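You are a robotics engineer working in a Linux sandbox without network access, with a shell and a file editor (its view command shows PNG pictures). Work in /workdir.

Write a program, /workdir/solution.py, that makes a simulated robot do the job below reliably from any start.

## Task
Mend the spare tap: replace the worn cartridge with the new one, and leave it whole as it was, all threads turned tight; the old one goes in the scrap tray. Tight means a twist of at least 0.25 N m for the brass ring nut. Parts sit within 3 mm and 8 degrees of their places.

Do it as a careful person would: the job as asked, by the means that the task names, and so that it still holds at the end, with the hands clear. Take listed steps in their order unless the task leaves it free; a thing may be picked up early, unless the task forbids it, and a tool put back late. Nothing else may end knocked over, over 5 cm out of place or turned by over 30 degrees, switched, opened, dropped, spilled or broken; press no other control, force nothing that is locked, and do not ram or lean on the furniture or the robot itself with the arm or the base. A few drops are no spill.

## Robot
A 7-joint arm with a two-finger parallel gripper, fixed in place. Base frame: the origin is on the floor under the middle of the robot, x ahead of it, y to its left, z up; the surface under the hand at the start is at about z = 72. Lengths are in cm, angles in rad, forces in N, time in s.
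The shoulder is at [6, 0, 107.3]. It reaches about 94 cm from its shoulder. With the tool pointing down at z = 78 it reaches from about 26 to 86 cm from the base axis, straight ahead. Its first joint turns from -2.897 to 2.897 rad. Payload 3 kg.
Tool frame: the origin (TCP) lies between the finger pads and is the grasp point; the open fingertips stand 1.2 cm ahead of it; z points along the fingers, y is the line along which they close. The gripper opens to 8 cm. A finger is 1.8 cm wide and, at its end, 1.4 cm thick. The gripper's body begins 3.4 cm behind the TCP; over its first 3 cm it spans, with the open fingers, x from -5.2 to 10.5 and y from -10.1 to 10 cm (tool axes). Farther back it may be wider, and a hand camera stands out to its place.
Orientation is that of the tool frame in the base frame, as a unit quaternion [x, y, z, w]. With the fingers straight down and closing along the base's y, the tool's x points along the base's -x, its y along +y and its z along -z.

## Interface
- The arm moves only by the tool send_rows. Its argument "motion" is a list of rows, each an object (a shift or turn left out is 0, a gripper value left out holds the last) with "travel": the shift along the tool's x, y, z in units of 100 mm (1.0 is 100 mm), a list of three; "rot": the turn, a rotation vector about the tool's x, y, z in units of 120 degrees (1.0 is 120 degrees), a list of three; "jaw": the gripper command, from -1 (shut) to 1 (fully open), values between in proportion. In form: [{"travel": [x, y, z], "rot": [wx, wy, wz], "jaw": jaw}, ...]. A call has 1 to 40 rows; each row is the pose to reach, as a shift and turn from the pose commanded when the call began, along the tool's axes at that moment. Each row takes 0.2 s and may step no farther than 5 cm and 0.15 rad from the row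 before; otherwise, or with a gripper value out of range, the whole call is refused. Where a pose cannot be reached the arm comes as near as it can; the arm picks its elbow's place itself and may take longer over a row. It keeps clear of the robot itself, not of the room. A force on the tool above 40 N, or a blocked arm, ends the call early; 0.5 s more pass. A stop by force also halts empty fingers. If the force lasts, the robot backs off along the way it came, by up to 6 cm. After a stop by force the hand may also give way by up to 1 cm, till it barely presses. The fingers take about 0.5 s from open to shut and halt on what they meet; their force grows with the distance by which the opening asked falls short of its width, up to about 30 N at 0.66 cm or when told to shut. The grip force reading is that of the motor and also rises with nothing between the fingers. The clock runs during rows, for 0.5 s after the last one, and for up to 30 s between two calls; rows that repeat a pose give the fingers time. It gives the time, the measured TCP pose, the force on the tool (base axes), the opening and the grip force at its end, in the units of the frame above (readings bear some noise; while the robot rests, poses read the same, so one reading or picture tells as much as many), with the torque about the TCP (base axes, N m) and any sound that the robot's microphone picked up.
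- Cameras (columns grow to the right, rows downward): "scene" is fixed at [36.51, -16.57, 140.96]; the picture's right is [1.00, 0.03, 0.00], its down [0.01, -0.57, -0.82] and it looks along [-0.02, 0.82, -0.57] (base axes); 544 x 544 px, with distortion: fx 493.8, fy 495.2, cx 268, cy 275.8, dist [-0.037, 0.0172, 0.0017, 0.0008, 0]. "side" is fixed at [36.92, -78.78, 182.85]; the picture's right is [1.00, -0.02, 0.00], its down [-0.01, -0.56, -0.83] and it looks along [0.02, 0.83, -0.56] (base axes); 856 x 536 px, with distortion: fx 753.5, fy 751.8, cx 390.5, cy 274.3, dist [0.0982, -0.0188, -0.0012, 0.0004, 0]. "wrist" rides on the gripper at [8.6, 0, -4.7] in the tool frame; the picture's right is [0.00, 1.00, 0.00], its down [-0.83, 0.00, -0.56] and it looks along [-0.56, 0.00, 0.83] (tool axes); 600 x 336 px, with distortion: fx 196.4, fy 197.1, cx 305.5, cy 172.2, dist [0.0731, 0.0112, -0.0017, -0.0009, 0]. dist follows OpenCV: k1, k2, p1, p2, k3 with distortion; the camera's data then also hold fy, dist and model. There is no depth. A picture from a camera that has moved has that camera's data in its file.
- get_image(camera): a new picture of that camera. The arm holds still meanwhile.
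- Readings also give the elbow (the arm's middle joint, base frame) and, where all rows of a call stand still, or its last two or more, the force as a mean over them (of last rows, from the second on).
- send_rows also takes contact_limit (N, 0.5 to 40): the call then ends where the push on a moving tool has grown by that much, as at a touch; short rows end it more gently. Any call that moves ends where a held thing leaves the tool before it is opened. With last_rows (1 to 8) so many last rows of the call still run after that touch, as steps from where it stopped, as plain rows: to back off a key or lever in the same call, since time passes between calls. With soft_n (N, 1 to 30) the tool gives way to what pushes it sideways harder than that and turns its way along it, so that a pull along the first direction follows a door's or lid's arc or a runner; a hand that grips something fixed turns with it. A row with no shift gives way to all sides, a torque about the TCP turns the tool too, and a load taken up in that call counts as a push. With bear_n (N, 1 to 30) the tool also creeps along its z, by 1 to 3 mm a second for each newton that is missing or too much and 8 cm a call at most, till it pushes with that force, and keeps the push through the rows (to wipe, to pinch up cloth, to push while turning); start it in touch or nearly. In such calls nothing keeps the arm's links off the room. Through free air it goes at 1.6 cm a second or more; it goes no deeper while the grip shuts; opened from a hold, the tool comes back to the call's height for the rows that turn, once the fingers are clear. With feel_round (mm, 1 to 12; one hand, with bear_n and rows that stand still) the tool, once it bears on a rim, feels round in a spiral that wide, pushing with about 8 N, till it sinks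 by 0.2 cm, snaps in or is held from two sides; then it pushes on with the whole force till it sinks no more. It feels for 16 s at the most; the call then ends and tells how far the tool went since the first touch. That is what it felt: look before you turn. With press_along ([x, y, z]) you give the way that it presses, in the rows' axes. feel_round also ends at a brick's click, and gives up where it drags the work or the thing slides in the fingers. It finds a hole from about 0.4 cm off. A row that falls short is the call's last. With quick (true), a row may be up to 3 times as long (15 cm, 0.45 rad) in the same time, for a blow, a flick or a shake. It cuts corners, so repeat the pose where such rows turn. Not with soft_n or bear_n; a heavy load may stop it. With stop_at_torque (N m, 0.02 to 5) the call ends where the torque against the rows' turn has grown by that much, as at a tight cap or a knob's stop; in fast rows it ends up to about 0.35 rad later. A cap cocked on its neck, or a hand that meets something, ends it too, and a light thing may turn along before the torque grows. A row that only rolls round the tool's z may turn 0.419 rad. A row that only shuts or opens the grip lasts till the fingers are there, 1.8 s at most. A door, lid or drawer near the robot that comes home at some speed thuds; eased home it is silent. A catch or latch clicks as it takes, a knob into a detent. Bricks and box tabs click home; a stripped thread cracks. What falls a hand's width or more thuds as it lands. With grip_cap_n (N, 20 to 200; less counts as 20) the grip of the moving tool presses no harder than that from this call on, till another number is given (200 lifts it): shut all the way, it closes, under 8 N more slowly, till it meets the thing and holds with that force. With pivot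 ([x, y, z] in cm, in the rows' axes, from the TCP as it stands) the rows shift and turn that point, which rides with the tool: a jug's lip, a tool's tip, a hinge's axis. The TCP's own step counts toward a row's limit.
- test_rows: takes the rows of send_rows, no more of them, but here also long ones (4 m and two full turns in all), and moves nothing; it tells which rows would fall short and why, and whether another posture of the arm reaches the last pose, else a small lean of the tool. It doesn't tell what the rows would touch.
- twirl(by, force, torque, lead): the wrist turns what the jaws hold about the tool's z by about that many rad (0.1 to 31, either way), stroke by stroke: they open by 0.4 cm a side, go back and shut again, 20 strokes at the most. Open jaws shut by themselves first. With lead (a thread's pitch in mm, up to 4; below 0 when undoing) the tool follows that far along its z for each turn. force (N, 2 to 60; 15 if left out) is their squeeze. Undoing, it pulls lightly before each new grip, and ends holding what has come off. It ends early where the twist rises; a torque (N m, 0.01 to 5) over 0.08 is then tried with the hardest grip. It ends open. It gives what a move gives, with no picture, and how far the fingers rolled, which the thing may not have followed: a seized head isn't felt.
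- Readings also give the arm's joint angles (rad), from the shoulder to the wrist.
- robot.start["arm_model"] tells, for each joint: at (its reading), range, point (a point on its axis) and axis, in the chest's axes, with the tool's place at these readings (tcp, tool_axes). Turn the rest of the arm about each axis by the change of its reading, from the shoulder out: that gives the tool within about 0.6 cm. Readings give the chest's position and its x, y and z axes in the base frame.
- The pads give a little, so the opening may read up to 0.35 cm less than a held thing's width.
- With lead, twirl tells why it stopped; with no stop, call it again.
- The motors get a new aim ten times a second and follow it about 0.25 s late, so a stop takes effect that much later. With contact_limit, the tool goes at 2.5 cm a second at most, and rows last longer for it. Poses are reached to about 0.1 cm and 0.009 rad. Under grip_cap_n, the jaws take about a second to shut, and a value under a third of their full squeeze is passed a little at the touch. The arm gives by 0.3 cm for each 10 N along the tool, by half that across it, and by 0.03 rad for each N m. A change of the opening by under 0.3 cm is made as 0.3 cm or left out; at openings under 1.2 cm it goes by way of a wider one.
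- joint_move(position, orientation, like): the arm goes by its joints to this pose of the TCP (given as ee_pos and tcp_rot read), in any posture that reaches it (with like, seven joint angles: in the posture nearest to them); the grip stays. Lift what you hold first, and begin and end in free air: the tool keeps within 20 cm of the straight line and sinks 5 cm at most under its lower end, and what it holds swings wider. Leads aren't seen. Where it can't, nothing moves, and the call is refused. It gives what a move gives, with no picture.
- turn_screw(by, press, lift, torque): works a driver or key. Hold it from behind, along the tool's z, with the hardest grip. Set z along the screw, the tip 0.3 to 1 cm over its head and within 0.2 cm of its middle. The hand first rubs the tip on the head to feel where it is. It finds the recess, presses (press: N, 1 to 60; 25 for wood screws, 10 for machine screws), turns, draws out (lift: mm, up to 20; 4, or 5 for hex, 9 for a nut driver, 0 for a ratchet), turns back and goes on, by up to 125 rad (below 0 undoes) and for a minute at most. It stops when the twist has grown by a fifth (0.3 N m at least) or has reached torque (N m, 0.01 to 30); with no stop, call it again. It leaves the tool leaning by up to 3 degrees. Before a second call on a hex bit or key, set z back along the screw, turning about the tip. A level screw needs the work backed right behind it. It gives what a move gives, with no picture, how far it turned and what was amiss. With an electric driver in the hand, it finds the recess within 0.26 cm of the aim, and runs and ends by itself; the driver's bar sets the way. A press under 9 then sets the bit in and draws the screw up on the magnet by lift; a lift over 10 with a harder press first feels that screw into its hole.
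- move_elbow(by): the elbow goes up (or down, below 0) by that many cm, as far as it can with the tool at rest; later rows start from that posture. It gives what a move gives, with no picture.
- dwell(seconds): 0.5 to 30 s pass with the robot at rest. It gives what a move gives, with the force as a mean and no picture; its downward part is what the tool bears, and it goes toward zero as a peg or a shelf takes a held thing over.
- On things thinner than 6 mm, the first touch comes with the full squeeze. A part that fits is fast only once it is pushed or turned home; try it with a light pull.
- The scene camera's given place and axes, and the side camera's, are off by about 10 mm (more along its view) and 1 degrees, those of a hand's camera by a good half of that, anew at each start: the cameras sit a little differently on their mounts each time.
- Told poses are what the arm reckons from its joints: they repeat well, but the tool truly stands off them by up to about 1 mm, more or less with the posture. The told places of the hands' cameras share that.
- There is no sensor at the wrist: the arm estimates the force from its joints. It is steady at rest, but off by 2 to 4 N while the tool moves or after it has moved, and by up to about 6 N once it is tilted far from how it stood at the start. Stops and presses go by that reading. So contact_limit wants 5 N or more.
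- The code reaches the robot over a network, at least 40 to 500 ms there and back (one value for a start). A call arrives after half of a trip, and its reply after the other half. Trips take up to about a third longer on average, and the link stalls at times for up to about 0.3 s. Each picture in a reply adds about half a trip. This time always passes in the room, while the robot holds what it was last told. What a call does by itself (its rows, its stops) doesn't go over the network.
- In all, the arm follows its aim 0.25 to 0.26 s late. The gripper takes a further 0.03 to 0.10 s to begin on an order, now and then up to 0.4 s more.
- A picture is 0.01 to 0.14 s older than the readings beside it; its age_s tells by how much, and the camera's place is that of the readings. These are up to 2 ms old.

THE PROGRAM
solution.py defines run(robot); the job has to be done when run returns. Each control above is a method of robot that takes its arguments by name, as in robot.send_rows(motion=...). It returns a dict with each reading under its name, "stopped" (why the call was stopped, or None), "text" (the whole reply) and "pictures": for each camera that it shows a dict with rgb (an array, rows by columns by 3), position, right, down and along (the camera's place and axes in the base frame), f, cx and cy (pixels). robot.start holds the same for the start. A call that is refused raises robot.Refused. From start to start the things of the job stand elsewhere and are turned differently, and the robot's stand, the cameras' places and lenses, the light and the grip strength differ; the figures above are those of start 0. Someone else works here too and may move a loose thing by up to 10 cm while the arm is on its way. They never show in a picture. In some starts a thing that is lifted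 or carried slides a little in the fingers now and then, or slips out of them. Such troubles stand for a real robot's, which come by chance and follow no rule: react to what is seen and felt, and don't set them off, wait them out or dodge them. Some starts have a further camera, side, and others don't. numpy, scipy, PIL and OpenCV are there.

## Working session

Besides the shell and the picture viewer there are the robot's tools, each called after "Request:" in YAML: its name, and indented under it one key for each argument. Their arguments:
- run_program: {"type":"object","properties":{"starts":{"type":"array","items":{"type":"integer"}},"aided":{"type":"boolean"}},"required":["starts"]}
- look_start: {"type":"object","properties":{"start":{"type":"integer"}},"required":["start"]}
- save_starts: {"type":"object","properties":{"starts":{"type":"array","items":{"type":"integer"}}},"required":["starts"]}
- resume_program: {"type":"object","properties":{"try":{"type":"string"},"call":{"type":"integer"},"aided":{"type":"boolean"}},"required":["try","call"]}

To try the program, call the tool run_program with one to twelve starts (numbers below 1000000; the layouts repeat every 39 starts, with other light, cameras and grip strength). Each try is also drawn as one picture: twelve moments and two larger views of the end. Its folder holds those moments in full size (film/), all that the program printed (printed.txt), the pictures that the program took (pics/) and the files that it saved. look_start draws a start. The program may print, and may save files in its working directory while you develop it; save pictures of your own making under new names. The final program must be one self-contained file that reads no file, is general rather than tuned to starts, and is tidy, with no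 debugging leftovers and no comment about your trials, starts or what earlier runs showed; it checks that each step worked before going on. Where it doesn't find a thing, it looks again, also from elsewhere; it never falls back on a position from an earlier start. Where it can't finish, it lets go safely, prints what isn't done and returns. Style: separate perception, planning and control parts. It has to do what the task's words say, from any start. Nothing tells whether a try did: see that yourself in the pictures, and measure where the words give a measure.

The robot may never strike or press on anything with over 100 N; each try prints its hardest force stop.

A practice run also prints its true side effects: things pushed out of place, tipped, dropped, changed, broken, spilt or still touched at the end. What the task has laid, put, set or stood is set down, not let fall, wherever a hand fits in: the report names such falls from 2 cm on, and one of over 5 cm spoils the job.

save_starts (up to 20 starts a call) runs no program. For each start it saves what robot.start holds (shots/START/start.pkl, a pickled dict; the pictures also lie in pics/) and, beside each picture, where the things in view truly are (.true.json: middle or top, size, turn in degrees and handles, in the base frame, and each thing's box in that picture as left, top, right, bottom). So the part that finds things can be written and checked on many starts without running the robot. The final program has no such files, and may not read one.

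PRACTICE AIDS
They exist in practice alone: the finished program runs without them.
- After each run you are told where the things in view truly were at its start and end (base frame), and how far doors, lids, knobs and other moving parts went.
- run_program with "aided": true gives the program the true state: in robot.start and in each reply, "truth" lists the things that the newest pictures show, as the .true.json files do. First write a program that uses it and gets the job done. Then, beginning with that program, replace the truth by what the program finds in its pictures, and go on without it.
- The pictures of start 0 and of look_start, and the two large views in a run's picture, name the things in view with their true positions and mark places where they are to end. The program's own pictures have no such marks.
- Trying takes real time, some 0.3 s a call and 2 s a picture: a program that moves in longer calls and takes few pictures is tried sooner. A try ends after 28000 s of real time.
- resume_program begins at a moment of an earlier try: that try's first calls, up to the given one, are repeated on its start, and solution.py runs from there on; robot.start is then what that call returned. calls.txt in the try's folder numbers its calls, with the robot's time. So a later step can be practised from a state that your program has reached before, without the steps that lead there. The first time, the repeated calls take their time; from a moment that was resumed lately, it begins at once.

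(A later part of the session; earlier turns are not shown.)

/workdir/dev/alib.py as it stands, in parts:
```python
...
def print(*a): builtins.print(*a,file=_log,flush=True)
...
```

```bash
cd /workdir; cat src/s2_see.py src/s3_parts.py; cat dev/proxy.py dev/drop.py dev/build.sh dev/lg.sh dev/sm.sh dev/ed.py
```

```text
# ----------------------------------------------------------------------------------------------
# Perception
# ----------------------------------------------------------------------------------------------


def soft(value, width):
    return 0.5 + 0.5 * np.tanh(value / width)


def disc(size):
    return cv2.getStructuringElement(cv2.MORPH_ELLIPSE, (int(size) | 1, int(size) | 1))


def lookup(image, pixels):
    """Interpolated values of an image at pixel positions; zero outside of it."""
    flat = pixels.reshape(-1, 2).astype(np.float32)
    padded = np.vstack([flat, np.zeros((1024 - len(flat) % 1024, 2), np.float32)])
    values = cv2.remap(image, padded.reshape(-1, 1024, 2), None, cv2.INTER_LINEAR)
    return values.reshape(len(padded), -1)[:len(flat)].reshape(pixels.shape[:-1] + image.shape[2:])


class View:
    """One picture with its camera and the points of the fingers that it shows."""

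    def __init__(self, picture, mount=np.zeros(6), fingers=()):
        self.rgb, self.fingers, self.grades = picture["rgb"].astype(np.float32), list(fingers), {}
        axes = np.column_stack([picture["right"], picture["down"], picture["along"]])
        self.told = Pose(np.array(picture["position"], float), Rotation.from_matrix(axes).as_matrix())
        self.focal = np.array([picture["f"], picture.get("fy", picture["f"])])
        self.centre = np.array([picture["cx"], picture["cy"]])
        self.lens = np.array(picture.get("dist", np.zeros(5)), float)
        self.size = np.array(self.rgb.shape[1::-1])
        self.remount(mount)
        logs = np.log(cv2.GaussianBlur(self.rgb, (0, 0), 0.7) + 6)
        self.redness, self.blueness = logs[..., 0] - logs[..., 1], logs[..., 2] - logs[..., 1]
        self.green = soft(-self.redness - self.blueness - 0.22, 0.06) * soft(0.03 - self.redness, 0.05)
        self.red = soft(self.redness - 0.45, 0.1) * soft(self.redness + self.blueness - 0.35, 0.1)

    def remount(self, mount):
        """Corrects the told place of the camera by a shift and a rotation vector (rad)."""
        self.pose = self.told @ Pose(mount[:3], Rotation.from_rotvec(mount[3:]).as_matrix())

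    def project(self, points):
        local = self.pose.local(points)
        depth = np.maximum(local[..., 2], 0.01)
        x, y = np.clip(local[..., 0] / depth, -3, 3), np.clip(local[..., 1] / depth, -3, 3)
        k1, k2, p1, p2, k3 = self.lens
        square = x * x + y * y
        gain = np.maximum(1 + square * (k1 + square * (k2 + square * k3)), 0.8)
        bent = [x * gain + 2 * p1 * x * y + p2 * (square + 2 * x * x),
                y * gain + 2 * p2 * x * y + p1 * (square + 2 * y * y)]
        return np.stack(bent, -1) * self.focal + self.centre

    def shows(self, pixels, margin=0):
        return ((pixels > margin) & (pixels < self.size - 1 - margin)).all(-1)


def search_mat(views, around):
    """Rough pose of the mat, by matching its plan to the pictures laid flat on the table."""
    steps = span(100, 1.0)
    floor = np.append(lattice(steps, steps) + around[:2], np.full((len(steps) ** 2, 1), MAT_Z), 1)
    plan = sum(lookup(np.dstack([v.green, v.red]), v.project(floor)) for v in views) / len(views)
    plan = plan.reshape(len(steps), len(steps), 2)
    reach = span(34, 1.0)
    patch = lattice(reach, reach, [0.0]).reshape(len(reach), len(reach), 3)
    best = (-np.inf, None)
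    for yaw in np.arange(0, 360, 3.0):
        local = patch @ turn(UP, yaw)
        tray = soft(TRAY.inset(local - TRAY_ON_MAT), 1.0)
        green = 2.0 * soft(MAT.inset(local), 1.0) * (1 - tray) - soft(MAT.inset(local) + 4, 1.0)
        fit = cv2.matchTemplate(plan, np.dstack([green, 2.0 * tray]).astype(np.float32), cv2.TM_CCORR)
        if fit.max() > best[0]:
            cell = np.array(np.unravel_index(fit.argmax(), fit.shape)) + len(reach) // 2
            best = (fit.max(), standing(at_height(around[:2] + steps[cell], TABLE_Z), yaw))
    return best[1] if best[0] > 150 else None


def search_slab(view, slab, guess, shade, half, twist):
    """Pose near `guess` at which `shade` is high just inside a slab's outline and low outside."""
    best, fit = guess, 0.0
    for reach, step, swing in ((half, 0.8, twist), (0.9, 0.3, 3.0), (0.3, 0.1, 1.0)):
        moves = lattice(span(reach, step), span(reach, step), span(swing, 5 * step))
        points, _, across = slab.outline(best.local(view.pose.p), 10)
        rim = np.stack([points - across * (0.2 + step / 2), points + across * (0.2 + step / 2)])
        placed = np.einsum("nij,skj->nski", turn(UP, best.yaw + moves[:, 2]), rim)
        pixels = view.project(placed + (best.p + moves * [1, 1, 0])[:, None, None])
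        values, seen = lookup(shade, pixels), view.shows(pixels).all(1)
        fits = ((values[:, 0] - values[:, 1]) * seen).mean(1)
        move, fit = moves[fits.argmax()], fits.max()
        best = standing(best.p + move * [1, 1, 0], best.yaw + move[2])
    return best, fit


def trace_outline(view, slab, pose, reach):
    """Edges between green and not green near a slab's outline: which, where and their normals."""
    points, along, across = slab.outline(pose.local(view.pose.p), 40)
    pixels = view.project(pose.world(points))
    tangent = unit(view.project(pose.world(points + 0.01 * along)) - pixels)
    normal = tangent[:, ::-1] * [1, -1]
    normal *= np.sign(((view.project(pose.world(points + 0.01 * across)) - pixels) * normal).sum(1))[:, None]
    if slab is not MAT:
        normal = -normal
    offsets = span(reach + 3, 0.5)
    line = pixels[:, None] + offsets[:, None] * normal[:, None]
    profile = np.mean([lookup(view.rgb[..., 0], line + k * tangent[:, None]) for k in (-1, 0, 1)], 0)
    slope = 2 * gaussian_filter1d(profile, 1.5, axis=1, order=1)
    green = lookup(view.green, line)
    strength = slope[:, 6:-6] * ((green[:, :-12] > 0.5) & (green[:, 12:] < 0.5))
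    peak = strength.argmax(1) + 6
    before, top, after = (slope[np.arange(len(peak)), peak + k] for k in (-1, 0, 1))
    found = (strength.max(1) > 4) & (top >= before) & (top >= after) & view.shows(pixels, reach + 4)
    offset = offsets[peak] + 0.25 * (before - after) / (before - 2 * top + after - 1e-9)
    return found, (pixels + offset[:, None] * normal)[found], normal[found]


def fit_slabs(views, slabs, poses, mount, free_mount):
    """Fits the poses of slabs, and the camera's mount if it is free, to their edges in the views."""
    values = np.concatenate([mount] + [[*pose.p[:2], pose.yaw] for pose in poses])
    first = 0 if free_mount else 6

    def unpack(free):
        values[first:] = free
        for view in views:
            view.remount(values[:6])
        return [standing([x, y, pose.p[2]], yaw) for (x, y, yaw), pose in zip(values[6:].reshape(-1, 3), poses)]

    def misfit(free):
        errors = []
        for slab, pose, traced in zip(slabs, unpack(free), edges):
            for view, (found, pixels, normals) in zip(views, traced):
                points = slab.outline(pose.local(view.pose.p), 40)[0][found]
                errors.append(((view.project(pose.world(points)) - pixels) * normals).sum(1))
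        return np.concatenate(errors)

    for reach in (9, 5, 3, 2) if free_mount else (4, 2):
        edges = [[trace_outline(view, slab, pose, reach) for view in views]
                 for slab, pose in zip(slabs, unpack(values[first:]))]
        if min(sum(found.sum() for found, _, _ in traced) for traced in edges) < 25:
            return None
        result = least_squares(misfit, values[first:].copy(), loss="cauchy", f_scale=reach / 6)
        fitted = unpack(result.x)
    return (fitted, values[:6].copy()) if np.median(np.abs(result.fun)) < 0.6 else None


class Bench:
    """Where the mat, the tap's block and the tray stand."""

    def __init__(self, mat, block, tray):
        self.mat, self.block, self.tray = mat, block, tray

    @property
    def tap(self):
        return Pose(self.block.world(TAP_ON_BLOCK), self.block.R)

    def ground(self, points, margin=0.0):
        """Height of what lies under the points, with every step widened by `margin`."""
        height = np.where(MAT.inset(self.mat.local(points)) > -margin, MAT_Z, TABLE_Z)
        in_tray = TRAY.inset(self.tray.local(points))
        height = np.where(in_tray > -margin, MAT_Z + TRAY.height, height)
        height = np.where(in_tray > TRAY_WALL + margin, TRAY_FLOOR_Z, height)
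        return np.where(BLOCK.inset(self.block.local(points)) > -margin, BLOCK_TOP_Z, height)


@dataclass
class Sighting:
    """A pose fitted to views, with its mark, the area that they bear out and the area in sight."""

    pose: Pose
    mark: float
    support: float
    area: float

    @property
    def credible(self):
        return self.support > 1.5


def covered(view, solids):
    """Mask of the pixels that these convex clouds of points cover."""
    mask = np.zeros(view.redness.shape, np.uint8)
    for points in solids:
        points = points[view.pose.local(points)[:, 2] > 1.0]
        if len(points) > 2:
            cv2.fillConvexPoly(mask, cv2.convexHull(np.rint(view.project(points)).astype(np.int32)), 1)
    return cv2.dilate(mask, np.ones((3, 3))) > 0


def wood_colour(view, mat):
    """Redness and blueness of the table in front of the mat."""
    pixels = view.project(mat.world(lattice(span(24, 2), [-14, -16, -18], [0])))
    return np.median(lookup(np.dstack([view.redness, view.blueness]), pixels[view.shows(pixels)]), 0)


def is_bare(views, wood, spot):
    """Whether some view shows nothing but table round this spot."""
    for view in views:
        pixels = view.project(spot + lattice(span(4, 1), span(4, 1), [0]))
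        colours = lookup(np.dstack([view.redness, view.blueness]), pixels)
        if view.shows(pixels).all() and (np.abs(colours - wood).max(1) < 0.12).mean() > 0.95:
            return True
    return False


def grade_colours(view, wood, bench, clutter):
    """Notes in the view how well each pixel fits each material, from -1 to 1.

    Colours are taken relative to `wood`, that of the table. `clutter` lists known things that
    could be mistaken for the part.
    """
    cm = view.focal[0] / (view.pose.p[2] - TABLE_Z)
    red, blue = view.redness - wood[0], view.blueness - wood[1]
    lit = soft(view.rgb[..., 1] - 22, 8)
    grey = soft(blue - 0.1, 0.04) * soft(0.42 - blue, 0.08) * soft(red + 0.27, 0.05) * soft(0.06 - red, 0.05)
    wide = cv2.morphologyEx((grey > 0.3).astype(np.uint8), cv2.MORPH_OPEN, np.ones(disc(6 * cm).shape))
    grey = grey * (1 - cv2.dilate(wide, disc(cm)))
    scale = soft(-red - 0.05, 0.02) * soft(red + 0.2, 0.05) * soft(0.17 - blue, 0.04)
    brown = soft(red - 0.05, 0.03) * soft(0.35 - red, 0.05) * soft(blue + 0.3, 0.05)
    brown = np.where(covered(view, [bench.block.world(BLOCK.corners())]), 0.5, brown)
    brown = cv2.medianBlur(np.maximum(brown, scale).astype(np.float32), 3)
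    brown = cv2.morphologyEx(brown, cv2.MORPH_CLOSE, disc(0.7 * cm))
    grades = {"chrome": (2 * grey - 1) * lit, "white": 2 * grey * lit - 1, "brown": 2 * brown - 1,
              "brass": 2 * soft(-blue - 0.28, 0.08) - 1, "blue": 2 * soft(blue - 0.42, 0.12) - 1}
    hidden = covered(view, clutter + view.fingers)
    view.grades = {name: np.where(hidden & (name != "blue"), -0.2, grade).astype(np.float32)
                   for name, grade in grades.items()}


def agreement(skin, views, places, turns):
    """For many poses: the area of a part whose colour the views bear out, and its area in sight.

    Chrome counts only where it mirrors what is above it; elsewhere it looks like the table.
    """
    points, normals, turns = (a.astype(np.float32) for a in (skin.points, skin.normals, turns))
    world = points @ turns.transpose(0, 2, 1) + places[:, None].astype(np.float32)
    open_upwards = turns[:, 2, 2:] < 0
    support = area = 0.0
    for view in views:
        eye = np.einsum("nij,ni->nj", turns, view.pose.p - places).astype(np.float32)
        sight = unit(eye[:, None] - points)
        facing = np.einsum("nki,ki->nk", sight, normals)
        weight = np.maximum(facing, 0) * skin.clear(sight) * skin.weight * (~skin.inner | open_upwards)
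        if "chrome" in skin.materials:
            mirrored = 2 * facing * (turns[:, 2] @ normals.T) - np.einsum("nki,ni->nk", sight, turns[:, 2])
            weight = weight * soft(mirrored + 2 * skin.inner, 0.2)
        pixels = view.project(world)
        for index, name in enumerate(skin.materials):
            made_of = skin.material == index
            support = support + (weight[:, made_of] * lookup(view.grades[name], pixels[:, made_of])).sum(1)
        area = area + weight.sum(1)
    return support / len(views), area / len(views)


def settle(skin, bench, places, turns):
    """The places, raised or lowered till the part rests on what is under it."""
    world = skin.points @ turns.transpose(0, 2, 1) + places[:, None]
    return places + UP * (bench.ground(world, -0.4) - world[..., 2]).max(1)[:, None]


def climb(rate, middles, turns, shift, twist, rounds, brood=24):
    """Improves each of some poses by trying ever smaller random changes; the best comes first."""
    dice = np.random.default_rng(0)
    each = np.arange(len(middles))
    for scale in np.geomspace(1, 0.12, rounds):
        change = dice.normal(size=(len(each), brood, 6)) * scale * np.r_[shift, np.radians(twist)]
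        change *= dice.random(change.shape) < 0.6
        change[:, 0] = 0
        moved = middles[:, None] + change[..., :3]
        turned = Rotation.from_rotvec(change[..., 3:].reshape(-1, 3)).as_matrix().reshape(-1, brood, 3, 3) @ turns[:, None]
        marks = rate(moved.reshape(-1, 3), turned.reshape(-1, 3, 3)).reshape(-1, brood)
        pick = marks.argmax(1)
        middles, turns, marks = moved[each, pick], turned[each, pick], marks[each, pick]
    order = np.argsort(-marks)
    return middles[order], turns[order]


def spots(part, views, bench, around, reach, count):
    """The likeliest places for the middle of a part, from where the views show its colour."""
    steps = span(reach, 0.5)
    cells = lattice(steps, steps, [0.0]) + at_height(around, 0)
    cells[:, 2] = bench.ground(cells) + 2.2
    plan = np.mean([lookup(v.grades[part.fine.materials[0]], v.project(cells)) for v in views], 0)
    plan = cv2.filter2D(plan.reshape(len(steps), -1), -1, disc(9) / disc(9).sum(), borderType=cv2.BORDER_CONSTANT).ravel()
    found = []
    for _ in range(count):
        found.append(cells[plan.argmax()])
        plan[np.linalg.norm(cells[:, :2] - found[-1][:2], axis=1) < 3.0] = -np.inf
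    return np.array(found)


def fit_pose(part, views, bench, middles, turns, twist):
    """The resting pose that the views bear out best, starting from the given ones.

    A dome looks much the same from both ends, so it pays for surface that isn't borne out.
    """
    def places(skin, middles, turns):
        return settle(skin, bench, middles - turns @ part.centre, turns)

    def rater(skin):
        def rate(middles, turns):
            support, area = agreement(skin, views, places(skin, middles, turns), turns)
            return support - area / 3 if part is DOME else support
        return rate

    rough, exact = rater(part.coarse), rater(part.fine)
    marks = np.concatenate([rough(middles[i:i + 500], turns[i:i + 500]) for i in range(0, len(turns), 500)])
    chosen = []
    for i in np.argsort(-marks):
        apart = np.linalg.norm(middles[chosen] - middles[i], axis=1)
        apart += 4 * np.linalg.norm(turns[chosen] - turns[i], axis=(1, 2))
        if len(chosen) < 12 and (apart > 2.5).all():
            chosen.append(i)
    middles, turns = climb(rough, middles[chosen], turns[chosen], [0.8, 0.8, 0], twist, 12)
    middles, turns = climb(exact, middles[:2], turns[:2], [0.15, 0.15, 0], np.divide(twist, 4), 8)
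    place = places(part.fine, middles[:1], turns[:1])
    support, area = agreement(part.fine, views, place, turns[:1])
    return Sighting(Pose(place[0], turns[0]), exact(middles[:1], turns[:1])[0], support[0], area[0])


def find_among(part, views, bench, middles, turns, twist):
    """Fits a part, starting from every one of these middles with every one of these turns."""
    return fit_pose(part, views, bench, np.repeat(middles, len(turns), 0), np.tile(turns, (len(middles), 1, 1)), twist)


def find_upright(part, views, bench, around, reach):
    yaws = turn(UP, np.arange(0, 360, 15.0) if part.keyed else [0.0])
    return find_among(part, views, bench, spots(part, views, bench, around, reach, 4), yaws, [0, 0, 12 * part.keyed])


def find_fallen(part, views, bench, around, reach):
    leans = [(azimuth, tilt) for tilt in np.arange(0, 181, 22.5)
             for azimuth in np.linspace(0, 360, 1 + int(15 * np.sin(np.radians(tilt))), endpoint=False)]
    rolls = np.arange(0, 360, 20.0 if part is LEVER else 60.0) if part.keyed else [0.0]
    turns = Rotation.from_euler("ZYZ", [(*lean, roll) for lean in leans for roll in rolls], degrees=True)
    return find_among(part, views, bench, spots(part, views, bench, around, reach, 3), turns.as_matrix(), [14, 14, 14])


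def find_part(part, views, bench, around, reach):
    """A part in any attitude; it is taken to stand upright unless the views speak against that."""
    upright, fallen = (find(part, views, bench, around, reach) for find in (find_upright, find_fallen))
    if fallen.pose.tilt < 10 or upright.mark > fallen.mark - 0.08 * abs(fallen.mark):
        return upright
    return fallen


def find_again(part, view, bench, pose):
    """A part near the pose that it is thought to have."""
    return fit_pose(part, [view], bench, pose.world([part.centre]), pose.R[None], [0, 0, 6 * (part is LEVER)])


def find_rib(views, foot):
    """Azimuth of the pale rib on the upright blue cartridge, or None if no view shows it."""
    azimuths = np.arange(0, 360, 2.0)
    out = turn(UP, azimuths)[:, :, 0]
    points = foot + 1.9 * out[:, None] + np.outer(np.linspace(0.7, 2.9, 8), UP)
    pale = weight = 0.0
    for view in views:
        pixels = view.project(points)
        colour = lookup(view.rgb, pixels)
        bright = np.log(colour[..., 0] + 6).mean(1)
        facing = np.maximum(out @ unit(view.pose.p - foot - 2 * UP) - 0.1, 0) * view.shows(pixels).all(1)
        pale = pale + facing * (bright - np.maximum(np.roll(bright, 10), np.roll(bright, -10)))
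        weight = weight + facing
    pale = gaussian_filter1d(pale / (weight + 0.05), 1.5, mode="wrap")
    return azimuths[pale.argmax()] if pale.max() > 0.33 else None


# ---- development recorder ----
import pickle, traceback, time as _time, builtins, sys
np.set_printoptions(precision=2, suppress=True, linewidth=200)
_log = open('log.txt', 'w')
def log(*a): builtins.print(*a, file=_log, flush=True)
NAMES = {LEVER: 'chrome lever', DOME: 'chrome dome', NUT: 'brass ring nut', WORN: 'worn cartridge', NEW: 'new cartridge'}
MID = {LEVER: [4.05, 0, 2.15], DOME: [0, 0, 1.3], NUT: [0, 0, .95], WORN: [0.1, 0, 3.45], NEW: [0.1, 0, 3.45]}
class Proxy:
    def __init__(s, robot):
        s.robot, s.start, s.Refused, s.truth, s.n, s.k, s.job = robot, robot.start, robot.Refused, {}, 0, 0, None
        s.last = robot.start; s.see(robot.start)
    def see(s, rep):
        t = rep.get('truth') or []
        for th in (t['things'] if isinstance(t, dict) else t): s.truth['floor' if 'top' in th else th['name']] = th
    def __getattr__(s, name):
        def call(**kw):
            who = '<'.join([f.name for f in traceback.extract_stack()[::-1] if f.name not in ('call', 'send', 'follow', 'picture', 'view', '<listcomp>', 'wrapped', 'view_from')][:3])
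            s.k += 1; rep = getattr(s.robot, name)(**kw); s.see(rep)
            if name == 'get_image':
                pc = rep['pictures'][kw['camera']]; f = 'p%03d_%s' % (s.n, who.split('<')[0]); s.n += 1
                open(f + '.png', 'wb').write(cv2.imencode('.png', pc['rgb'][..., ::-1])[1].tobytes())
                a = s.job.arm
                pickle.dump({'pic': {k: v for k, v in pc.items() if k != 'rgb'}, 'ee': a.pose.p, 'R': a.pose.R, 'w': a.opening, 'truth': dict(s.truth)}, open(f + '.pkl', 'wb'))
                log('%3d     pic' % s.k, f)
            elif name == 'test_rows': log('%3d     test' % s.k, rep['text'].split('(')[0][:24], rep['text'].partition('(')[2][:50])
            else:
                P = Pose(np.array(rep['ee_pos'], float), Rotation.from_quat(rep['tcp_rot']).as_matrix()); q7 = np.degrees(rep['joint angles'][6]); st = stance_of(P, q7)
                sc = s.job.scene; loc = sc.bench.tap.local(P.p) + [0, 0, 73] if sc else P.p
                extra = [t for t in rep['text'].split('\n')[7:] if not t.startswith(('joint', 'elbow', 'chest', 'stopped', 'mean', 'grasp_f'))]
                h = ''; ld = s.job.arm.load
                if ld and NAMES[ld.part] in s.truth and 'truth' in rep:
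                    t = s.truth[NAMES[ld.part]]; h = 'off%s tilt %d' % (P.local(t['centre']) - ld.grip.local(MID[ld.part]), t['tilt'])
                log('%3d t%.0f %-28s n%d %s %s q7 %.0f F%s w %.2f' % (s.k, rep['time_s'], who, len(kw.get('motion', [])), loc, np.round(st[3:]).astype(int), q7, np.round(rep['ft_force']).astype(int), rep['gripper_width']), h, (rep.get('stopped') or '')[:60], extra or '')
            return rep
        return call
def _trace(cls, name, show):
    inner = getattr(cls, name)
    def wrapped(self, *a, **k):
        t0 = _time.process_time()
        try: out = inner(self, *a, **k)
        except Lost as e: log('      ##', name, 'LOST', e.near); raise
        log('      ##', name, show(self, out, *a), '%.1fs' % (_time.process_time() - t0)); return out
    setattr(cls, name, wrapped)
def _part(sc, part):
    P = sc.loose.get(part); t = PX.truth.get(NAMES[part])
    if P is None: return part.name + ' not loose'
    s = '%s at %s yaw %.0f tilt %.0f' % (part.name, sc.bench.tap.local(P.p), P.yaw, P.tilt)
    if t and AIDED: s += ' | err %s yaw %.0f tilt %d' % (P.world(MID[part]) - t['centre'], wrap(P.yaw - t['yaw'] + (90 if part in (NEW, WORN) else 0)) * part.keyed, t['tilt'])
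    return s
def _tap(sc):
    t = PX.truth.get('spare tap'); T = sc.bench.tap; s = 'tap %s yaw %.1f' % (T.p, T.yaw)
    if t and AIDED: s += ' | err %s %.1f' % ((T.p - t['centre'] + 5.25 * heading(t['yaw']))[:2], wrap(T.yaw - t['yaw']))
    return s
_trace(Scout, 'confirm', lambda s, o, part: _part(s.scene, part))
_trace(Scout, 'locate', lambda s, o, part, *a: _part(s.scene, part) + ' rib %s' % s.scene.rib_seen)
_trace(Scout, 'look_round', lambda s, o, part, *a: 'support %.1f area %.1f tilt %.0f' % (o[1].support, o[1].area, o[1].pose.tilt))
_trace(Scout, 'measure_tap', lambda s, o: _tap(s.scene))
_trace(Scout, 'survey', lambda s, o: '%s mount %s bare %d; %s rib %s' % (_tap(s.scene), s.mount, len(s.scene.bare), _part(s.scene, NEW), s.scene.rib_seen))
for _n in ('set_aside', 'scrap', 'install'): _trace(Job, _n, lambda s, o, part: '======== %s %s' % (part.name, o))
_fa = find_again
def find_again(*a):
    o = _fa(*a); log('      ## find_again support %.1f area %.1f moved %s' % (o.support, o.area, o.pose.p - a[3].p)); return o
_init = Job.__init__
def _job(self, robot): robot.job = self; _init(self, robot)
Job.__init__ = _job
_run = run
def run(robot):
    global PX, AIDED
    PX = Proxy(robot); AIDED = bool(PX.truth)
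    try: _run(PX)
    except Exception: log(traceback.format_exc()); raise
    finally:
        for k in list(NAMES.values()) + ['spare tap']: log(PX.truth.get(k))


# ---- development: deliberate drops ----
DROP_RATE, DROP_MAX = 0.3, 3
_ga = Proxy.__getattr__
def _getattr(s, name):
    call = _ga(s, name)
    if name != 'send_rows': return call
    if 'dice' not in s.__dict__: s.dice = np.random.default_rng(int(abs(s.start['ee_pos'][0] * 1e4) + np.sum(s.start['pictures']['wrist']['rgb'][::50, ::50], dtype=int))); s.drops = 0
    def wrapped(**kw):
        rows = kw['motion']
        if s.job.arm.load and len(rows) > 12 and len(kw) == 1 and abs(rows[-1]['travel'][0]) + abs(rows[-1]['travel'][1]) > 0.3 and s.drops < DROP_MAX and s.dice.random() < DROP_RATE:
            k = int(s.dice.integers(1, len(rows))); s.drops += 1
            log('      !!!! DROP', s.job.arm.load.part.name, 'row', k, 'of', len(rows))
            call(motion=rows[:k] + [dict(rows[k], jaw=min(s.job.arm.opening + 1.0, 8) / 4 - 1)] + [rows[k]] * 4)
            return call(motion=[{'jaw': -1}] * 3)
        return call(**kw)
    return wrapped
Proxy.__getattr__ = _getattr
#!/bin/bash
# build.sh [extra dev files]
cd /workdir; cat src/s*.py > solution.py; for f in "$@"; do cat dev/$f >> solution.py; done
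#!/bin/bash
# compact log: lg.sh file
grep -v ' pic ' "$1" | sed -E 's/ +/ /g; s/stopped in row/stop/; s/the force on the tool changed.*/force/; s/\[ /[/g; s/<see_through//; s/new cartridge/new/; s/worn cartridge/worn/' | cut -c1-170
#!/bin/bash
# summary of unusual events in runs
for r in "$@"; do echo "=== $r  $(grep -c Done $r/printed.txt) done; $(grep -v Done $r/printed.txt | head -3 | cut -c1-150)"; /workdir/dev/lg.sh $r/log.txt | grep -E 'LOST|DROP|## locate|left the tool|False [0-9]|Traceback|Error|out of reach|stops so far|^ [0-9]+ t[0-9]+ insert<' | grep -v 'install LOST\|set_aside LOST\|scrap LOST' | cut -c1-150; done
def sub(f,a,b):
    f='/workdir/src/'+f; s=open(f).read(); assert s.count(a)==1,(f,s.count(a),a); open(f,'w').write(s.replace(a,b))
def cut(f,a,b,new):
    f='/workdir/src/'+f; s=open(f).read(); i=s.index(a); j=s.index(b,i) if b else len(s); open(f,'w').write(s[:i]+new+s[j:])
```

```bash
cd /workdir/dev; OMP_NUM_THREADS=1 timeout 500 python t18.py 2>&1 | head -70
```

```text
/workdir/dev/t18.py:11: UserWarning: Gimbal lock detected. Setting third angle to zero since it is not possible to uniquely determine all angles.
  t0=time.time(); g=fitting_grip(part,S); T=S.bench.tap
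new -16 0 hold 5.2 pick [240. -30.   0.] land [-19.  -7.] [225. -30.   0.] tilt 0 drop 0.0 0.4s
new -11 -3 hold 5.2 pick [182. -15.   0.] land [-19.  -7.] [225. -15.   0.] tilt 0 drop 0.0 0.5s
new -11 4 NONE 0.3s
new -18 4 NONE 0.3s
new c t90 @-14,-6 az30 hold 2.4 pick [210.   -7.5  -0. ] land [ 22.  -21.7] [225.   0.   0.] tilt 98 drop 0.0 0.3s
new c t90 @8,-9 az200 hold 5.2 pick [200. -15.  -0.] land [ 22. -27.] [330.  75.   0.] tilt 0 drop 0.0 0.3s
new c t90 @3,-26 az100 NONE 0.3s
ring  t180 @-14,-6 az30 hold 0.25 pick [195. -30.   0.] land [-22.7 -20.2] [360.  60.   0.] tilt 90 drop 0.0 0.6s
ring  t180 @8,-9 az200 hold 0.25 pick [245. -15.  -0.] land [-22.7 -20.2] [360.  75.   0.] tilt 90 drop 1.6 0.8s
ring  t180 @3,-26 az100 hold 0.25 pick [250. -30.   0.] land [-22.7 -20.2] [360.  60.   0.] tilt 90 drop 0.0 0.6s
dome t90 @-14,-6 az30 hold 0.85 pick [390.  -0.   0.] land [-11.6 -27.2] [330.  60.   0.] tilt 30 drop 0.4 0.3s
dome t90 @8,-9 az200 NONE 0.4s
dome t90 @3,-26 az100 NONE 0.3s
lever t90 @-14,-6 az30 hold 0.8 pick [210.   -7.5   0. ] land [ 11.  -21.5] [225.   0.   0.] tilt 98 drop 0.0 0.4s
lever t90 @8,-9 az200 NONE 0.4s
lever t90 @3,-26 az100 hold 0.8 pick [280.  -0.   0.] land [ 11.  -21.5] [225.   0.   0.] tilt 90 drop 0.0 0.3s
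lever t23 @-14,-6 az30 hold 1.75 pick [210.  -7.  -0.] land [ 11.  -19.5] [225. -30.   0.] tilt 0 drop 0.0 0.4s
lever t23 @8,-9 az200 hold 1.75 pick [214.6  -7.3   5.9] land [ 11.  -19.5] [330.  15.   0.] tilt 0 drop 0.0 0.5s
lever t23 @3,-26 az100 hold 1.75 pick [280.    0.5   0. ] land [ 11.  -19.5] [225.  -22.5   0. ] tilt 0 drop 0.0 0.4s
lever t162 @-14,-6 az30 hold 0.8 pick [210.  -40.5   0. ] land [  9.1 -20. ] [330.   67.5   0. ] tilt 90 drop 1.0 0.4s
lever t162 @8,-9 az200 hold 1.75 pick [200. -12.   0.] land [  9.1 -20. ] [330.  60.   0.] tilt 90 drop 0.0 0.4s
lever t162 @3,-26 az100 hold 1.75 pick [280.  42.   0.] land [ 11.  -21.5] [225. -30.   0.] tilt 90 drop 0.0 0.5s
new -16 0 fit grip az 300.0 fit 225.0
new -11 -3 hold 5.2 pick [197.  -0.   0.] land [-19.  -7.] [225.   0.   0.] tilt 0 drop 0.0 0.5s
new -11 4 hold 5.2 pick [165.  -0.   0.] land [-19.   2.] [225.   0.   0.] tilt 0 drop 0.0 0.5s
new -18 4 fit grip az 380.0 fit 225.0
new c t90 @-14,-6 az30 hold 5.2 pick [390.  -0.   0.] land [-19.3  -7.1] [330.   82.5  -0. ] tilt 7 drop 0.0 0.3s
new c t90 @8,-9 az200 hold 5.2 pick [200. -15.  -0.] land [-19.  -7.] [330.  75.   0.] tilt 0 drop 0.0 0.3s
new c t90 @3,-26 az100 NONE 0.4s
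ring  t180 @-14,-6 az30 hold 0.25 pick [195. -30.   0.] land [-19.9  -7.2] [330.  60.   0.] tilt 90 drop 0.0 0.7s
ring  t180 @8,-9 az200 hold 0.25 pick [230. -15.  -0.] land [-19.9  -7.2] [330.  75.   0.] tilt 90 drop 0.6 0.9s
ring  t180 @3,-26 az100 hold 0.25 pick [235. -30.  -0.] land [-22.9 -19.7] [330.  60.   0.] tilt 90 drop 0.0 0.7s
dome t90 @-14,-6 az30 hold 0.85 pick [390.   -7.5   0. ] land [-19.5  -7.1] [330.  60.   0.] tilt 23 drop 0.3 0.3s
dome t90 @8,-9 az200 NONE 0.4s
dome t90 @3,-26 az100 NONE 0.3s
lever t90 @-14,-6 az30 hold 0.8 pick [390.   -7.5   0. ] land [-19.7   1.8] [330.  60.   0.] tilt 23 drop 0.9 0.4s
lever t90 @8,-9 az200 NONE 0.5s
lever t90 @3,-26 az100 hold 0.8 pick [280.  -0.   0.] land [ 11.  -21.5] [225.   0.   0.] tilt 90 drop 0.0 0.3s
lever t23 @-14,-6 az30 hold 1.75 pick [210.    0.5  -0. ] land [-19.   2.] [225.  -22.5   0. ] tilt 0 drop 0.0 0.4s
lever t23 @8,-9 az200 hold 1.75 pick [214.6  -7.3   5.9] land [ 11.  -19.5] [330.  15.   0.] tilt 0 drop 0.0 0.5s
lever t23 @3,-26 az100 hold 1.75 pick [280.    0.5   0. ] land [ 11.  -19.5] [225.  -22.5   0. ] tilt 0 drop 0.0 0.4s
lever t162 @-14,-6 az30 hold 1.75 pick [390. -12.   0.] land [-20.9   1.5] [330.  60.   0.] tilt 90 drop 0.0 0.5s
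lever t162 @8,-9 az200 hold 1.75 pick [200. -12.   0.] land [  9.1 -20. ] [330.  60.   0.] tilt 90 drop 0.0 0.5s
lever t162 @3,-26 az100 hold 1.75 pick [280.  42.   0.] land [ 11.  -21.5] [225. -30.   0.] tilt 90 drop 0.0 0.4s
```

```bash
cd /workdir; ls shots | wc -l; cat > dev/t19.py <<'E'
import json,glob,numpy as np
rows=[]
for d in sorted(glob.glob('/workdir/shots/*'),key=lambda s:int(s.split('/')[-1])):
    n=int(d.split('/')[-1])
    T={}
    for f in glob.glob(d+'/pics/*.true.json'):
        j=json.load(open(f)); j=j['things'] if isinstance(j,dict) else j
        for t in j: T[t['name']]=t
    if n==0: print(T.keys()); print(T['spare tap'])
    t=T['spare tap']; c=T.get('new cartridge')
    a=np.radians(t['yaw']); ex=np.array([np.cos(a),np.sin(a)]); ey=np.array([-ex[1],ex[0]])
    p=np.array(t['centre'][:2])-5.25*ex
    if c:
        q=np.array(c['centre'][:2]); print(n,'tap',p.round(1),'r %.0f'%np.hypot(*(p-[6,0])),'yaw',round(t['yaw']),'new uv',np.round([(q-p)@ex,(q-p)@ey],1),'r %.1f'%np.hypot(*(q-[6,0])),'yaw',round(c['yaw']-t['yaw']))
E
python dev/t19.py | head -45
```

```text
40
dict_keys(['new cartridge', 'chrome dome', 'chrome lever', 'scrap tray'])Traceback (most recent call last):
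  File "/workdir/dev/t19.py", line 9, in <module>
    if n==0: print(T.keys()); print(T['spare tap'])
                                    ~^^^^^^^^^^^^^
KeyError: 'spare tap'
```

View /workdir/start0/pics/000_scene.png

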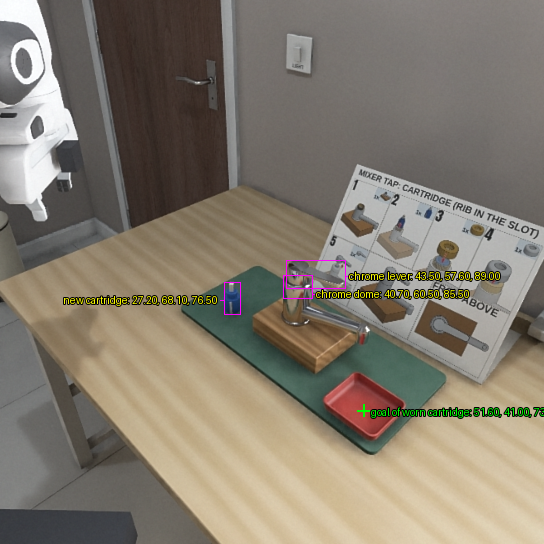

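```bash
cd /workdir; sed -i "s/t=T\['spare tap'\]/t=T['chrome lever']/; s/p=np.array(t\['centre'\]\[:2\])-5.25\*ex/p=np.array(T['chrome dome']['centre'][:2])/; /if n==0/d" dev/t19.py; python dev/t19.py | head -45
```

```text
0 tap [40.7 60.5] r 70 yaw -45 new uv [-14.9  -4.2] r 71.3 yaw 40
1 tap [51.3 64. ] r 78 yaw -45 new uv [-11.1  -3. ] r 78.1 yaw 168
2 tap [51.3 56.9] r 73 yaw -45 new uv [-13.8  -0.8] r 74.8 yaw -43
3 tap [44.2 64. ] r 75 yaw -45 new uv [-11.3  -4. ] r 74.4 yaw 76
4 tap [47.7 60.5] r 73 yaw -45 new uv [-12.7  -2.8] r 74.2 yaw -34
5 tap [44.2 64. ] r 75 yaw -45 new uv [-10.5  -4.4] r 73.7 yaw 161
6 tap [54.8 60.5] r 78 yaw -45 new uv [-13.8  -1.6] r 78.8 yaw 109
7 tap [51.3 49.9] r 67 yaw -45 new uv [-15.1  -2.6] r 67.2 yaw 158
8 tap [47.7 46.3] r 62 yaw -45 new uv [-14.9  -4. ] r 61.0 yaw 40
9 tap [40.7 53.4] r 64 yaw -45 new uv [-15.3  -1.7] r 67.0 yaw 28
10 tap [58.3 56.9] r 77 yaw -45 new uv [-14.9  -4. ] r 75.4 yaw 40
11 tap [44.2 64. ] r 75 yaw -45 new uv [-14.5  -2.1] r 77.5 yaw 175
12 tap [40.7 60.5] r 70 yaw -45 new uv [-19.   -1.8] r 75.4 yaw 42
13 tap [51.3 56.9] r 73 yaw -45 new uv [-16.6  -2.1] r 74.5 yaw 163
14 tap [40.7 67.5] r 76 yaw -45 new uv [-18.4  -2.7] r 81.1 yaw -104
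15 tap [47.7 60.5] r 73 yaw -45 new uv [-14.8  -4.1] r 73.7 yaw 40
16 tap [44.2 64. ] r 75 yaw -45 new uv [-14.9  -4. ] r 75.9 yaw 40
17 tap [58.3 56.9] r 77 yaw -45 new uv [-14.9  -4. ] r 75.4 yaw 40
18 tap [54.8 60.5] r 78 yaw -45 new uv [-14.8  -4.1] r 76.8 yaw 40
19 tap [47.7 67.5] r 79 yaw -45 new uv [-16.8  -0.6] r 84.3 yaw 75
20 tap [44.2 56.9] r 69 yaw -45 new uv [-16.3  -2.9] r 70.8 yaw -95
21 tap [40.7 60.5] r 70 yaw -45 new uv [-14.   -2.7] r 72.2 yaw -22
22 tap [51.3 56.9] r 73 yaw -45 new uv [-13.2  -3.7] r 71.8 yaw 190
23 tap [47.7 67.5] r 79 yaw -45 new uv [-16.5  -4.2] r 80.8 yaw 25
24 tap [54.8 53.4] r 72 yaw -45 new uv [-11.5  -2.1] r 71.8 yaw 36
25 tap [47.7 67.5] r 79 yaw -45 new uv [-17.2  -2.8] r 82.5 yaw -56
26 tap [47.7 67.5] r 79 yaw -45 new uv [-16.5  -0.9] r 83.8 yaw -107
27 tap [54.8 60.5] r 78 yaw -45 new uv [-12.5  -3.6] r 76.6 yaw -4
28 tap [51.3 64. ] r 78 yaw -45 new uv [-10.6  -3.3] r 77.8 yaw -47
29 tap [47.7 53.4] r 68 yaw -45 new uv [-16.4  -2.8] r 69.0 yaw 74
30 tap [54.8 60.5] r 78 yaw -45 new uv [-14.4  -0.6] r 79.9 yaw -126
31 tap [40.7 67.5] r 76 yaw -45 new uv [-10.5  -4.2] r 75.9 yaw -133
32 tap [47.7 46.3] r 62 yaw -45 new uv [-18.6  -2.3] r 63.8 yaw -78
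33 tap [51.3 64. ] r 78 yaw -45 new uv [-12.2  -1.5] r 80.0 yaw -103
34 tap [54.8 60.5] r 78 yaw -45 new uv [-11.6  -1. ] r 78.8 yaw 58
35 tap [47.7 67.5] r 79 yaw -45 new uv [-12.1  -0.6] r 82.4 yaw -70
36 tap [47.7 60.5] r 73 yaw -45 new uv [-12.6  -0.8] r 76.0 yaw 60
37 tap [47.7 53.4] r 68 yaw -45 new uv [-14.7  -2.3] r 68.9 yaw 25
38 tap [47.7 60.5] r 73 yaw -45 new uv [-16.6  -0.6] r 77.6 yaw -37
39 tap [40.7 60.5] r 70 yaw -45 new uv [-14.9  -4.2] r 71.3 yaw 40
```

```bash
cd /workdir; dev/build.sh proxy.py; python -c "import solution" && echo ok
```

```text
ok
```

Request:
run_program:
  starts: [10,11,19,7,26,8]
  aided: true

```text
start 10: the program ran to its end; ended at 419 s after 142 calls; force stops 0; side effects: none; picture: runs/026_start10/film.png
truly, at the start (base frame, cm): new cartridge middle [44.9, 64.6, 76.5], turned -5.0 degrees; chrome dome middle [58.3, 56.9, 85.5], turned -45.0 degrees; chrome lever middle [61.2, 54.0, 89.0], turned -45.0 degrees; scrap tray top [69.3, 37.5, 73.4], turned -45.0 degrees
truly, at the end (base frame, cm): new cartridge middle [58.2, 57.0, 85.7], turned -46.0 degrees; chrome dome middle [58.3, 57.0, 85.5], turned -61.0 degrees; chrome lever middle [61.1, 54.1, 89.0], turned -46.0 degrees; worn cartridge middle [69.2, 37.5, 76.9], turned 0.0 degrees; scrap tray top [69.3, 37.5, 73.4], turned -45.0 degrees; spare tap middle [61.9, 53.2, 79.3], turned -47.0 degrees; green work board middle [59.7, 55.5, 72.5], turned -45.0 degrees; scrap tray middle [69.3, 37.5, 74.1], turned -45.0 degrees
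Done: take off the lever
Done: take off the dome
Done: take off the ring nut
Done: put the worn cartridge in the scrap tray
Done: fit the new cartridge
Done: fit the ring nut
Done: fit the dome
Done: fit the lever

start 11: the program ran to its end; ended at 449 s after 154 calls; force stops 0; side effects: none; picture: runs/026_start11/film.png
truly, at the start (base frame, cm): new cartridge middle [32.5, 72.8, 76.5], turned 130.0 degrees; chrome dome middle [44.2, 64.0, 85.5], turned -45.0 degrees; chrome lever middle [47.1, 61.1, 89.0], turned -45.0 degrees; scrap tray top [55.2, 44.5, 73.4], turned -45.0 degrees
truly, at the end (base frame, cm): new cartridge middle [44.1, 64.1, 85.7], turned -46.0 degrees; chrome dome middle [44.1, 64.1, 85.5], turned -65.0 degrees; chrome lever middle [47.0, 61.2, 89.0], turned -46.0 degrees; worn cartridge middle [55.0, 44.6, 76.9], turned 0.0 degrees; scrap tray top [55.2, 44.6, 73.4], turned -45.0 degrees; spare tap middle [47.8, 60.4, 79.3], turned -46.0 degrees; green work board middle [45.6, 62.6, 72.5], turned -45.0 degrees; scrap tray middle [55.2, 44.6, 74.1], turned -45.0 degrees
Done: take off the lever
Done: take off the dome
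Done: take off the ring nut
Done: put the worn cartridge in the scrap tray
Done: fit the new cartridge
Done: fit the ring nut
Done: fit the dome
Done: fit the lever

start 19: the program ran to its end; ended at 646 s after 203 calls; force stops 0; side effects: none; picture: runs/026_start19/film.png
truly, at the start (base frame, cm): new cartridge middle [35.4, 79.0, 76.5], turned 30.0 degrees; chrome dome middle [47.7, 67.5, 85.5], turned -45.0 degrees; chrome lever middle [50.6, 64.7, 89.0], turned -45.0 degrees; scrap tray top [58.7, 48.1, 73.4], turned -45.0 degrees; spare tap middle [51.4, 63.8, 79.3], turned -45.0 degrees
truly, at the end (base frame, cm): new cartridge middle [47.4, 67.7, 85.7], turned -45.0 degrees; chrome dome middle [47.5, 67.7, 85.5], turned -75.0 degrees; chrome lever middle [50.3, 64.8, 89.0], turned -45.0 degrees; worn cartridge middle [58.8, 48.1, 76.9], turned 0.0 degrees; scrap tray top [58.7, 48.1, 73.4], turned -45.0 degrees; spare tap middle [51.2, 64.0, 79.3], turned -45.0 degrees; green work board middle [49.2, 66.1, 72.5], turned -45.0 degrees; scrap tray middle [58.7, 48.1, 74.1], turned -45.0 degrees
Done: take off the lever
Done: take off the dome
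Done: take off the ring nut
Done: put the worn cartridge in the scrap tray
Done: fit the new cartridge
Done: fit the ring nut
Done: fit the dome
Done: fit the lever

start 7: the program ran to its end; ended at 461 s after 148 calls; force stops 0; side effects: none; picture: runs/026_start7/film.png
truly, at the start (base frame, cm): new cartridge middle [38.8, 58.7, 76.5], turned 113.0 degrees; chrome dome middle [51.3, 49.9, 85.5], turned -45.0 degrees; chrome lever middle [54.1, 47.0, 89.0], turned -45.0 degrees; scrap tray top [62.2, 30.4, 73.4], turned -45.0 degrees
truly, at the end (base frame, cm): new cartridge middle [51.1, 50.1, 85.7], turned -48.0 degrees; chrome dome middle [51.2, 50.1, 85.5], turned -62.0 degrees; chrome lever middle [54.0, 47.1, 89.0], turned -46.0 degrees; worn cartridge middle [62.3, 30.4, 76.9], turned 0.0 degrees; scrap tray top [62.2, 30.4, 73.4], turned -45.0 degrees; spare tap middle [54.7, 46.3, 79.3], turned -47.0 degrees; green work board middle [52.7, 48.5, 72.5], turned -45.0 degrees; scrap tray middle [62.2, 30.4, 74.1], turned -45.0 degrees
Done: take off the lever
Done: take off the dome
Done: take off the ring nut
Done: put the worn cartridge in the scrap tray
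Done: fit the new cartridge
Done: fit the ring nut
Done: fit the dome
Done: fit the lever

start 26: the program ran to its end; ended at 622 s after 238 calls; force stops 0; side effects: none; picture: runs/026_start26/film.png
truly, at the start (base frame, cm): new cartridge middle [35.4, 78.5, 76.5], turned -152.0 degrees; chrome dome middle [47.7, 67.5, 85.5], turned -45.0 degrees; chrome lever middle [50.6, 64.7, 89.0], turned -45.0 degrees; scrap tray top [58.7, 48.1, 73.4], turned -45.0 degrees
truly, at the end (base frame, cm): new cartridge middle [47.6, 67.7, 85.7], turned -46.0 degrees; chrome dome middle [47.7, 67.7, 85.5], turned -77.0 degrees; chrome lever middle [50.5, 64.8, 89.0], turned -47.0 degrees; worn cartridge middle [58.8, 48.3, 76.9], turned 0.0 degrees; scrap tray top [58.7, 48.1, 73.4], turned -45.0 degrees; spare tap middle [51.3, 63.9, 79.3], turned -47.0 degrees; green work board middle [49.2, 66.1, 72.5], turned -45.0 degrees; scrap tray middle [58.7, 48.1, 74.1], turned -45.0 degrees
Done: take off the lever
Done: take off the dome
Done: take off the ring nut
Done: put the worn cartridge in the scrap tray
Done: fit the new cartridge
Done: fit the ring nut
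Done: fit the dome
Done: fit the lever

start 8: the program ran to its end; ended at 394 s after 142 calls; force stops 0; side effects: none; picture: runs/026_start8/film.png
truly, at the start (base frame, cm): new cartridge middle [34.3, 54.0, 76.5], turned -5.0 degrees; chrome dome middle [47.7, 46.3, 85.5], turned -45.0 degrees; chrome lever middle [50.6, 43.4, 89.0], turned -45.0 degrees; scrap tray top [58.7, 26.9, 73.4], turned -45.0 degrees; spare tap middle [51.4, 42.6, 79.3], turned -45.0 degrees; green work board middle [49.1, 44.9, 72.5], turned -45.0 degrees
truly, at the end (base frame, cm): new cartridge middle [47.6, 46.4, 85.7], turned -46.0 degrees; chrome dome middle [47.7, 46.4, 85.5], turned -77.0 degrees; chrome lever middle [50.5, 43.5, 89.0], turned -45.0 degrees; worn cartridge middle [58.7, 26.9, 76.9], turned 0.0 degrees; scrap tray top [58.7, 26.9, 73.4], turned -45.0 degrees; spare tap middle [51.3, 42.6, 79.3], turned -46.0 degrees; green work board middle [49.1, 44.9, 72.5], turned -45.0 degrees; scrap tray middle [58.7, 26.9, 74.1], turned -45.0 degrees
Done: take off the lever
Done: take off the dome
Done: take off the ring nut
Done: put the worn cartridge in the scrap tray
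Done: fit the new cartridge
Done: fit the ring nut
Done: fit the dome
Done: fit the lever
```

```bash
cd /workdir; dev/sm.sh runs/026_*
```

```text
=== runs/026_start10  8 done; 
=== runs/026_start11  8 done; 
 ## locate new at [-14.53 -2.05 0.01] yaw 42 tilt 0 | err [-0.03 0.02 -0.04] yaw 2 tilt 0 rib True 3.9s
 ## confirm LOST [14.75 65.65 72.95]
 ## locate ring nut at [-23.29 -19.54 -0.99] yaw 0 tilt 0 | err [-0.04 0.01 -0.04] yaw 0 tilt 0 rib True 3.0s
=== runs/026_start19  8 done; 
 ## locate new at [-18.92 -7.19 0.01] yaw -88 tilt 0 | err [-0.04 -0.1 -0.04] yaw 1 tilt 0 rib True 3.8s
 ## install ======== ring nut False 1.5s
 ## install ======== ring nut False 1.3s
=== runs/026_start26  8 done; 
 ## locate new at [-16.39 -0.99 0.01] yaw 111 tilt 0 | err [-0.09 0.06 -0.04] yaw -7 tilt 0 rib False 4.3s
 ## locate new at [-18.97 -6.93 0.01] yaw 98 tilt 0 | err [-0.13 0.08 -0.04] yaw 0 tilt 0 rib True 4.2s
 ## locate new at [-18.98 -6.96 0.01] yaw 122 tilt 0 | err [-0.09 0.06 -0.04] yaw 2 tilt 0 rib False 4.3s
 ## locate new at [-18.98 -6.84 0.01] yaw 130 tilt 0 | err [-0.02 0.03 -0.04] yaw -3 tilt 0 rib True 4.2s
 ## locate new at [-18.86 -6.92 0.01] yaw 152 tilt 0 | err [-0.12 0.06 -0.04] yaw -1 tilt 0 rib True 3.9s
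=== runs/026_start7  8 done; 
 ## locate new at [-15.09 -2.61 0.01] yaw 24 tilt 0 | err [0.02 -0. -0.04] yaw 1 tilt 0 rib True 2.9s
=== runs/026_start8  8 done; 
```

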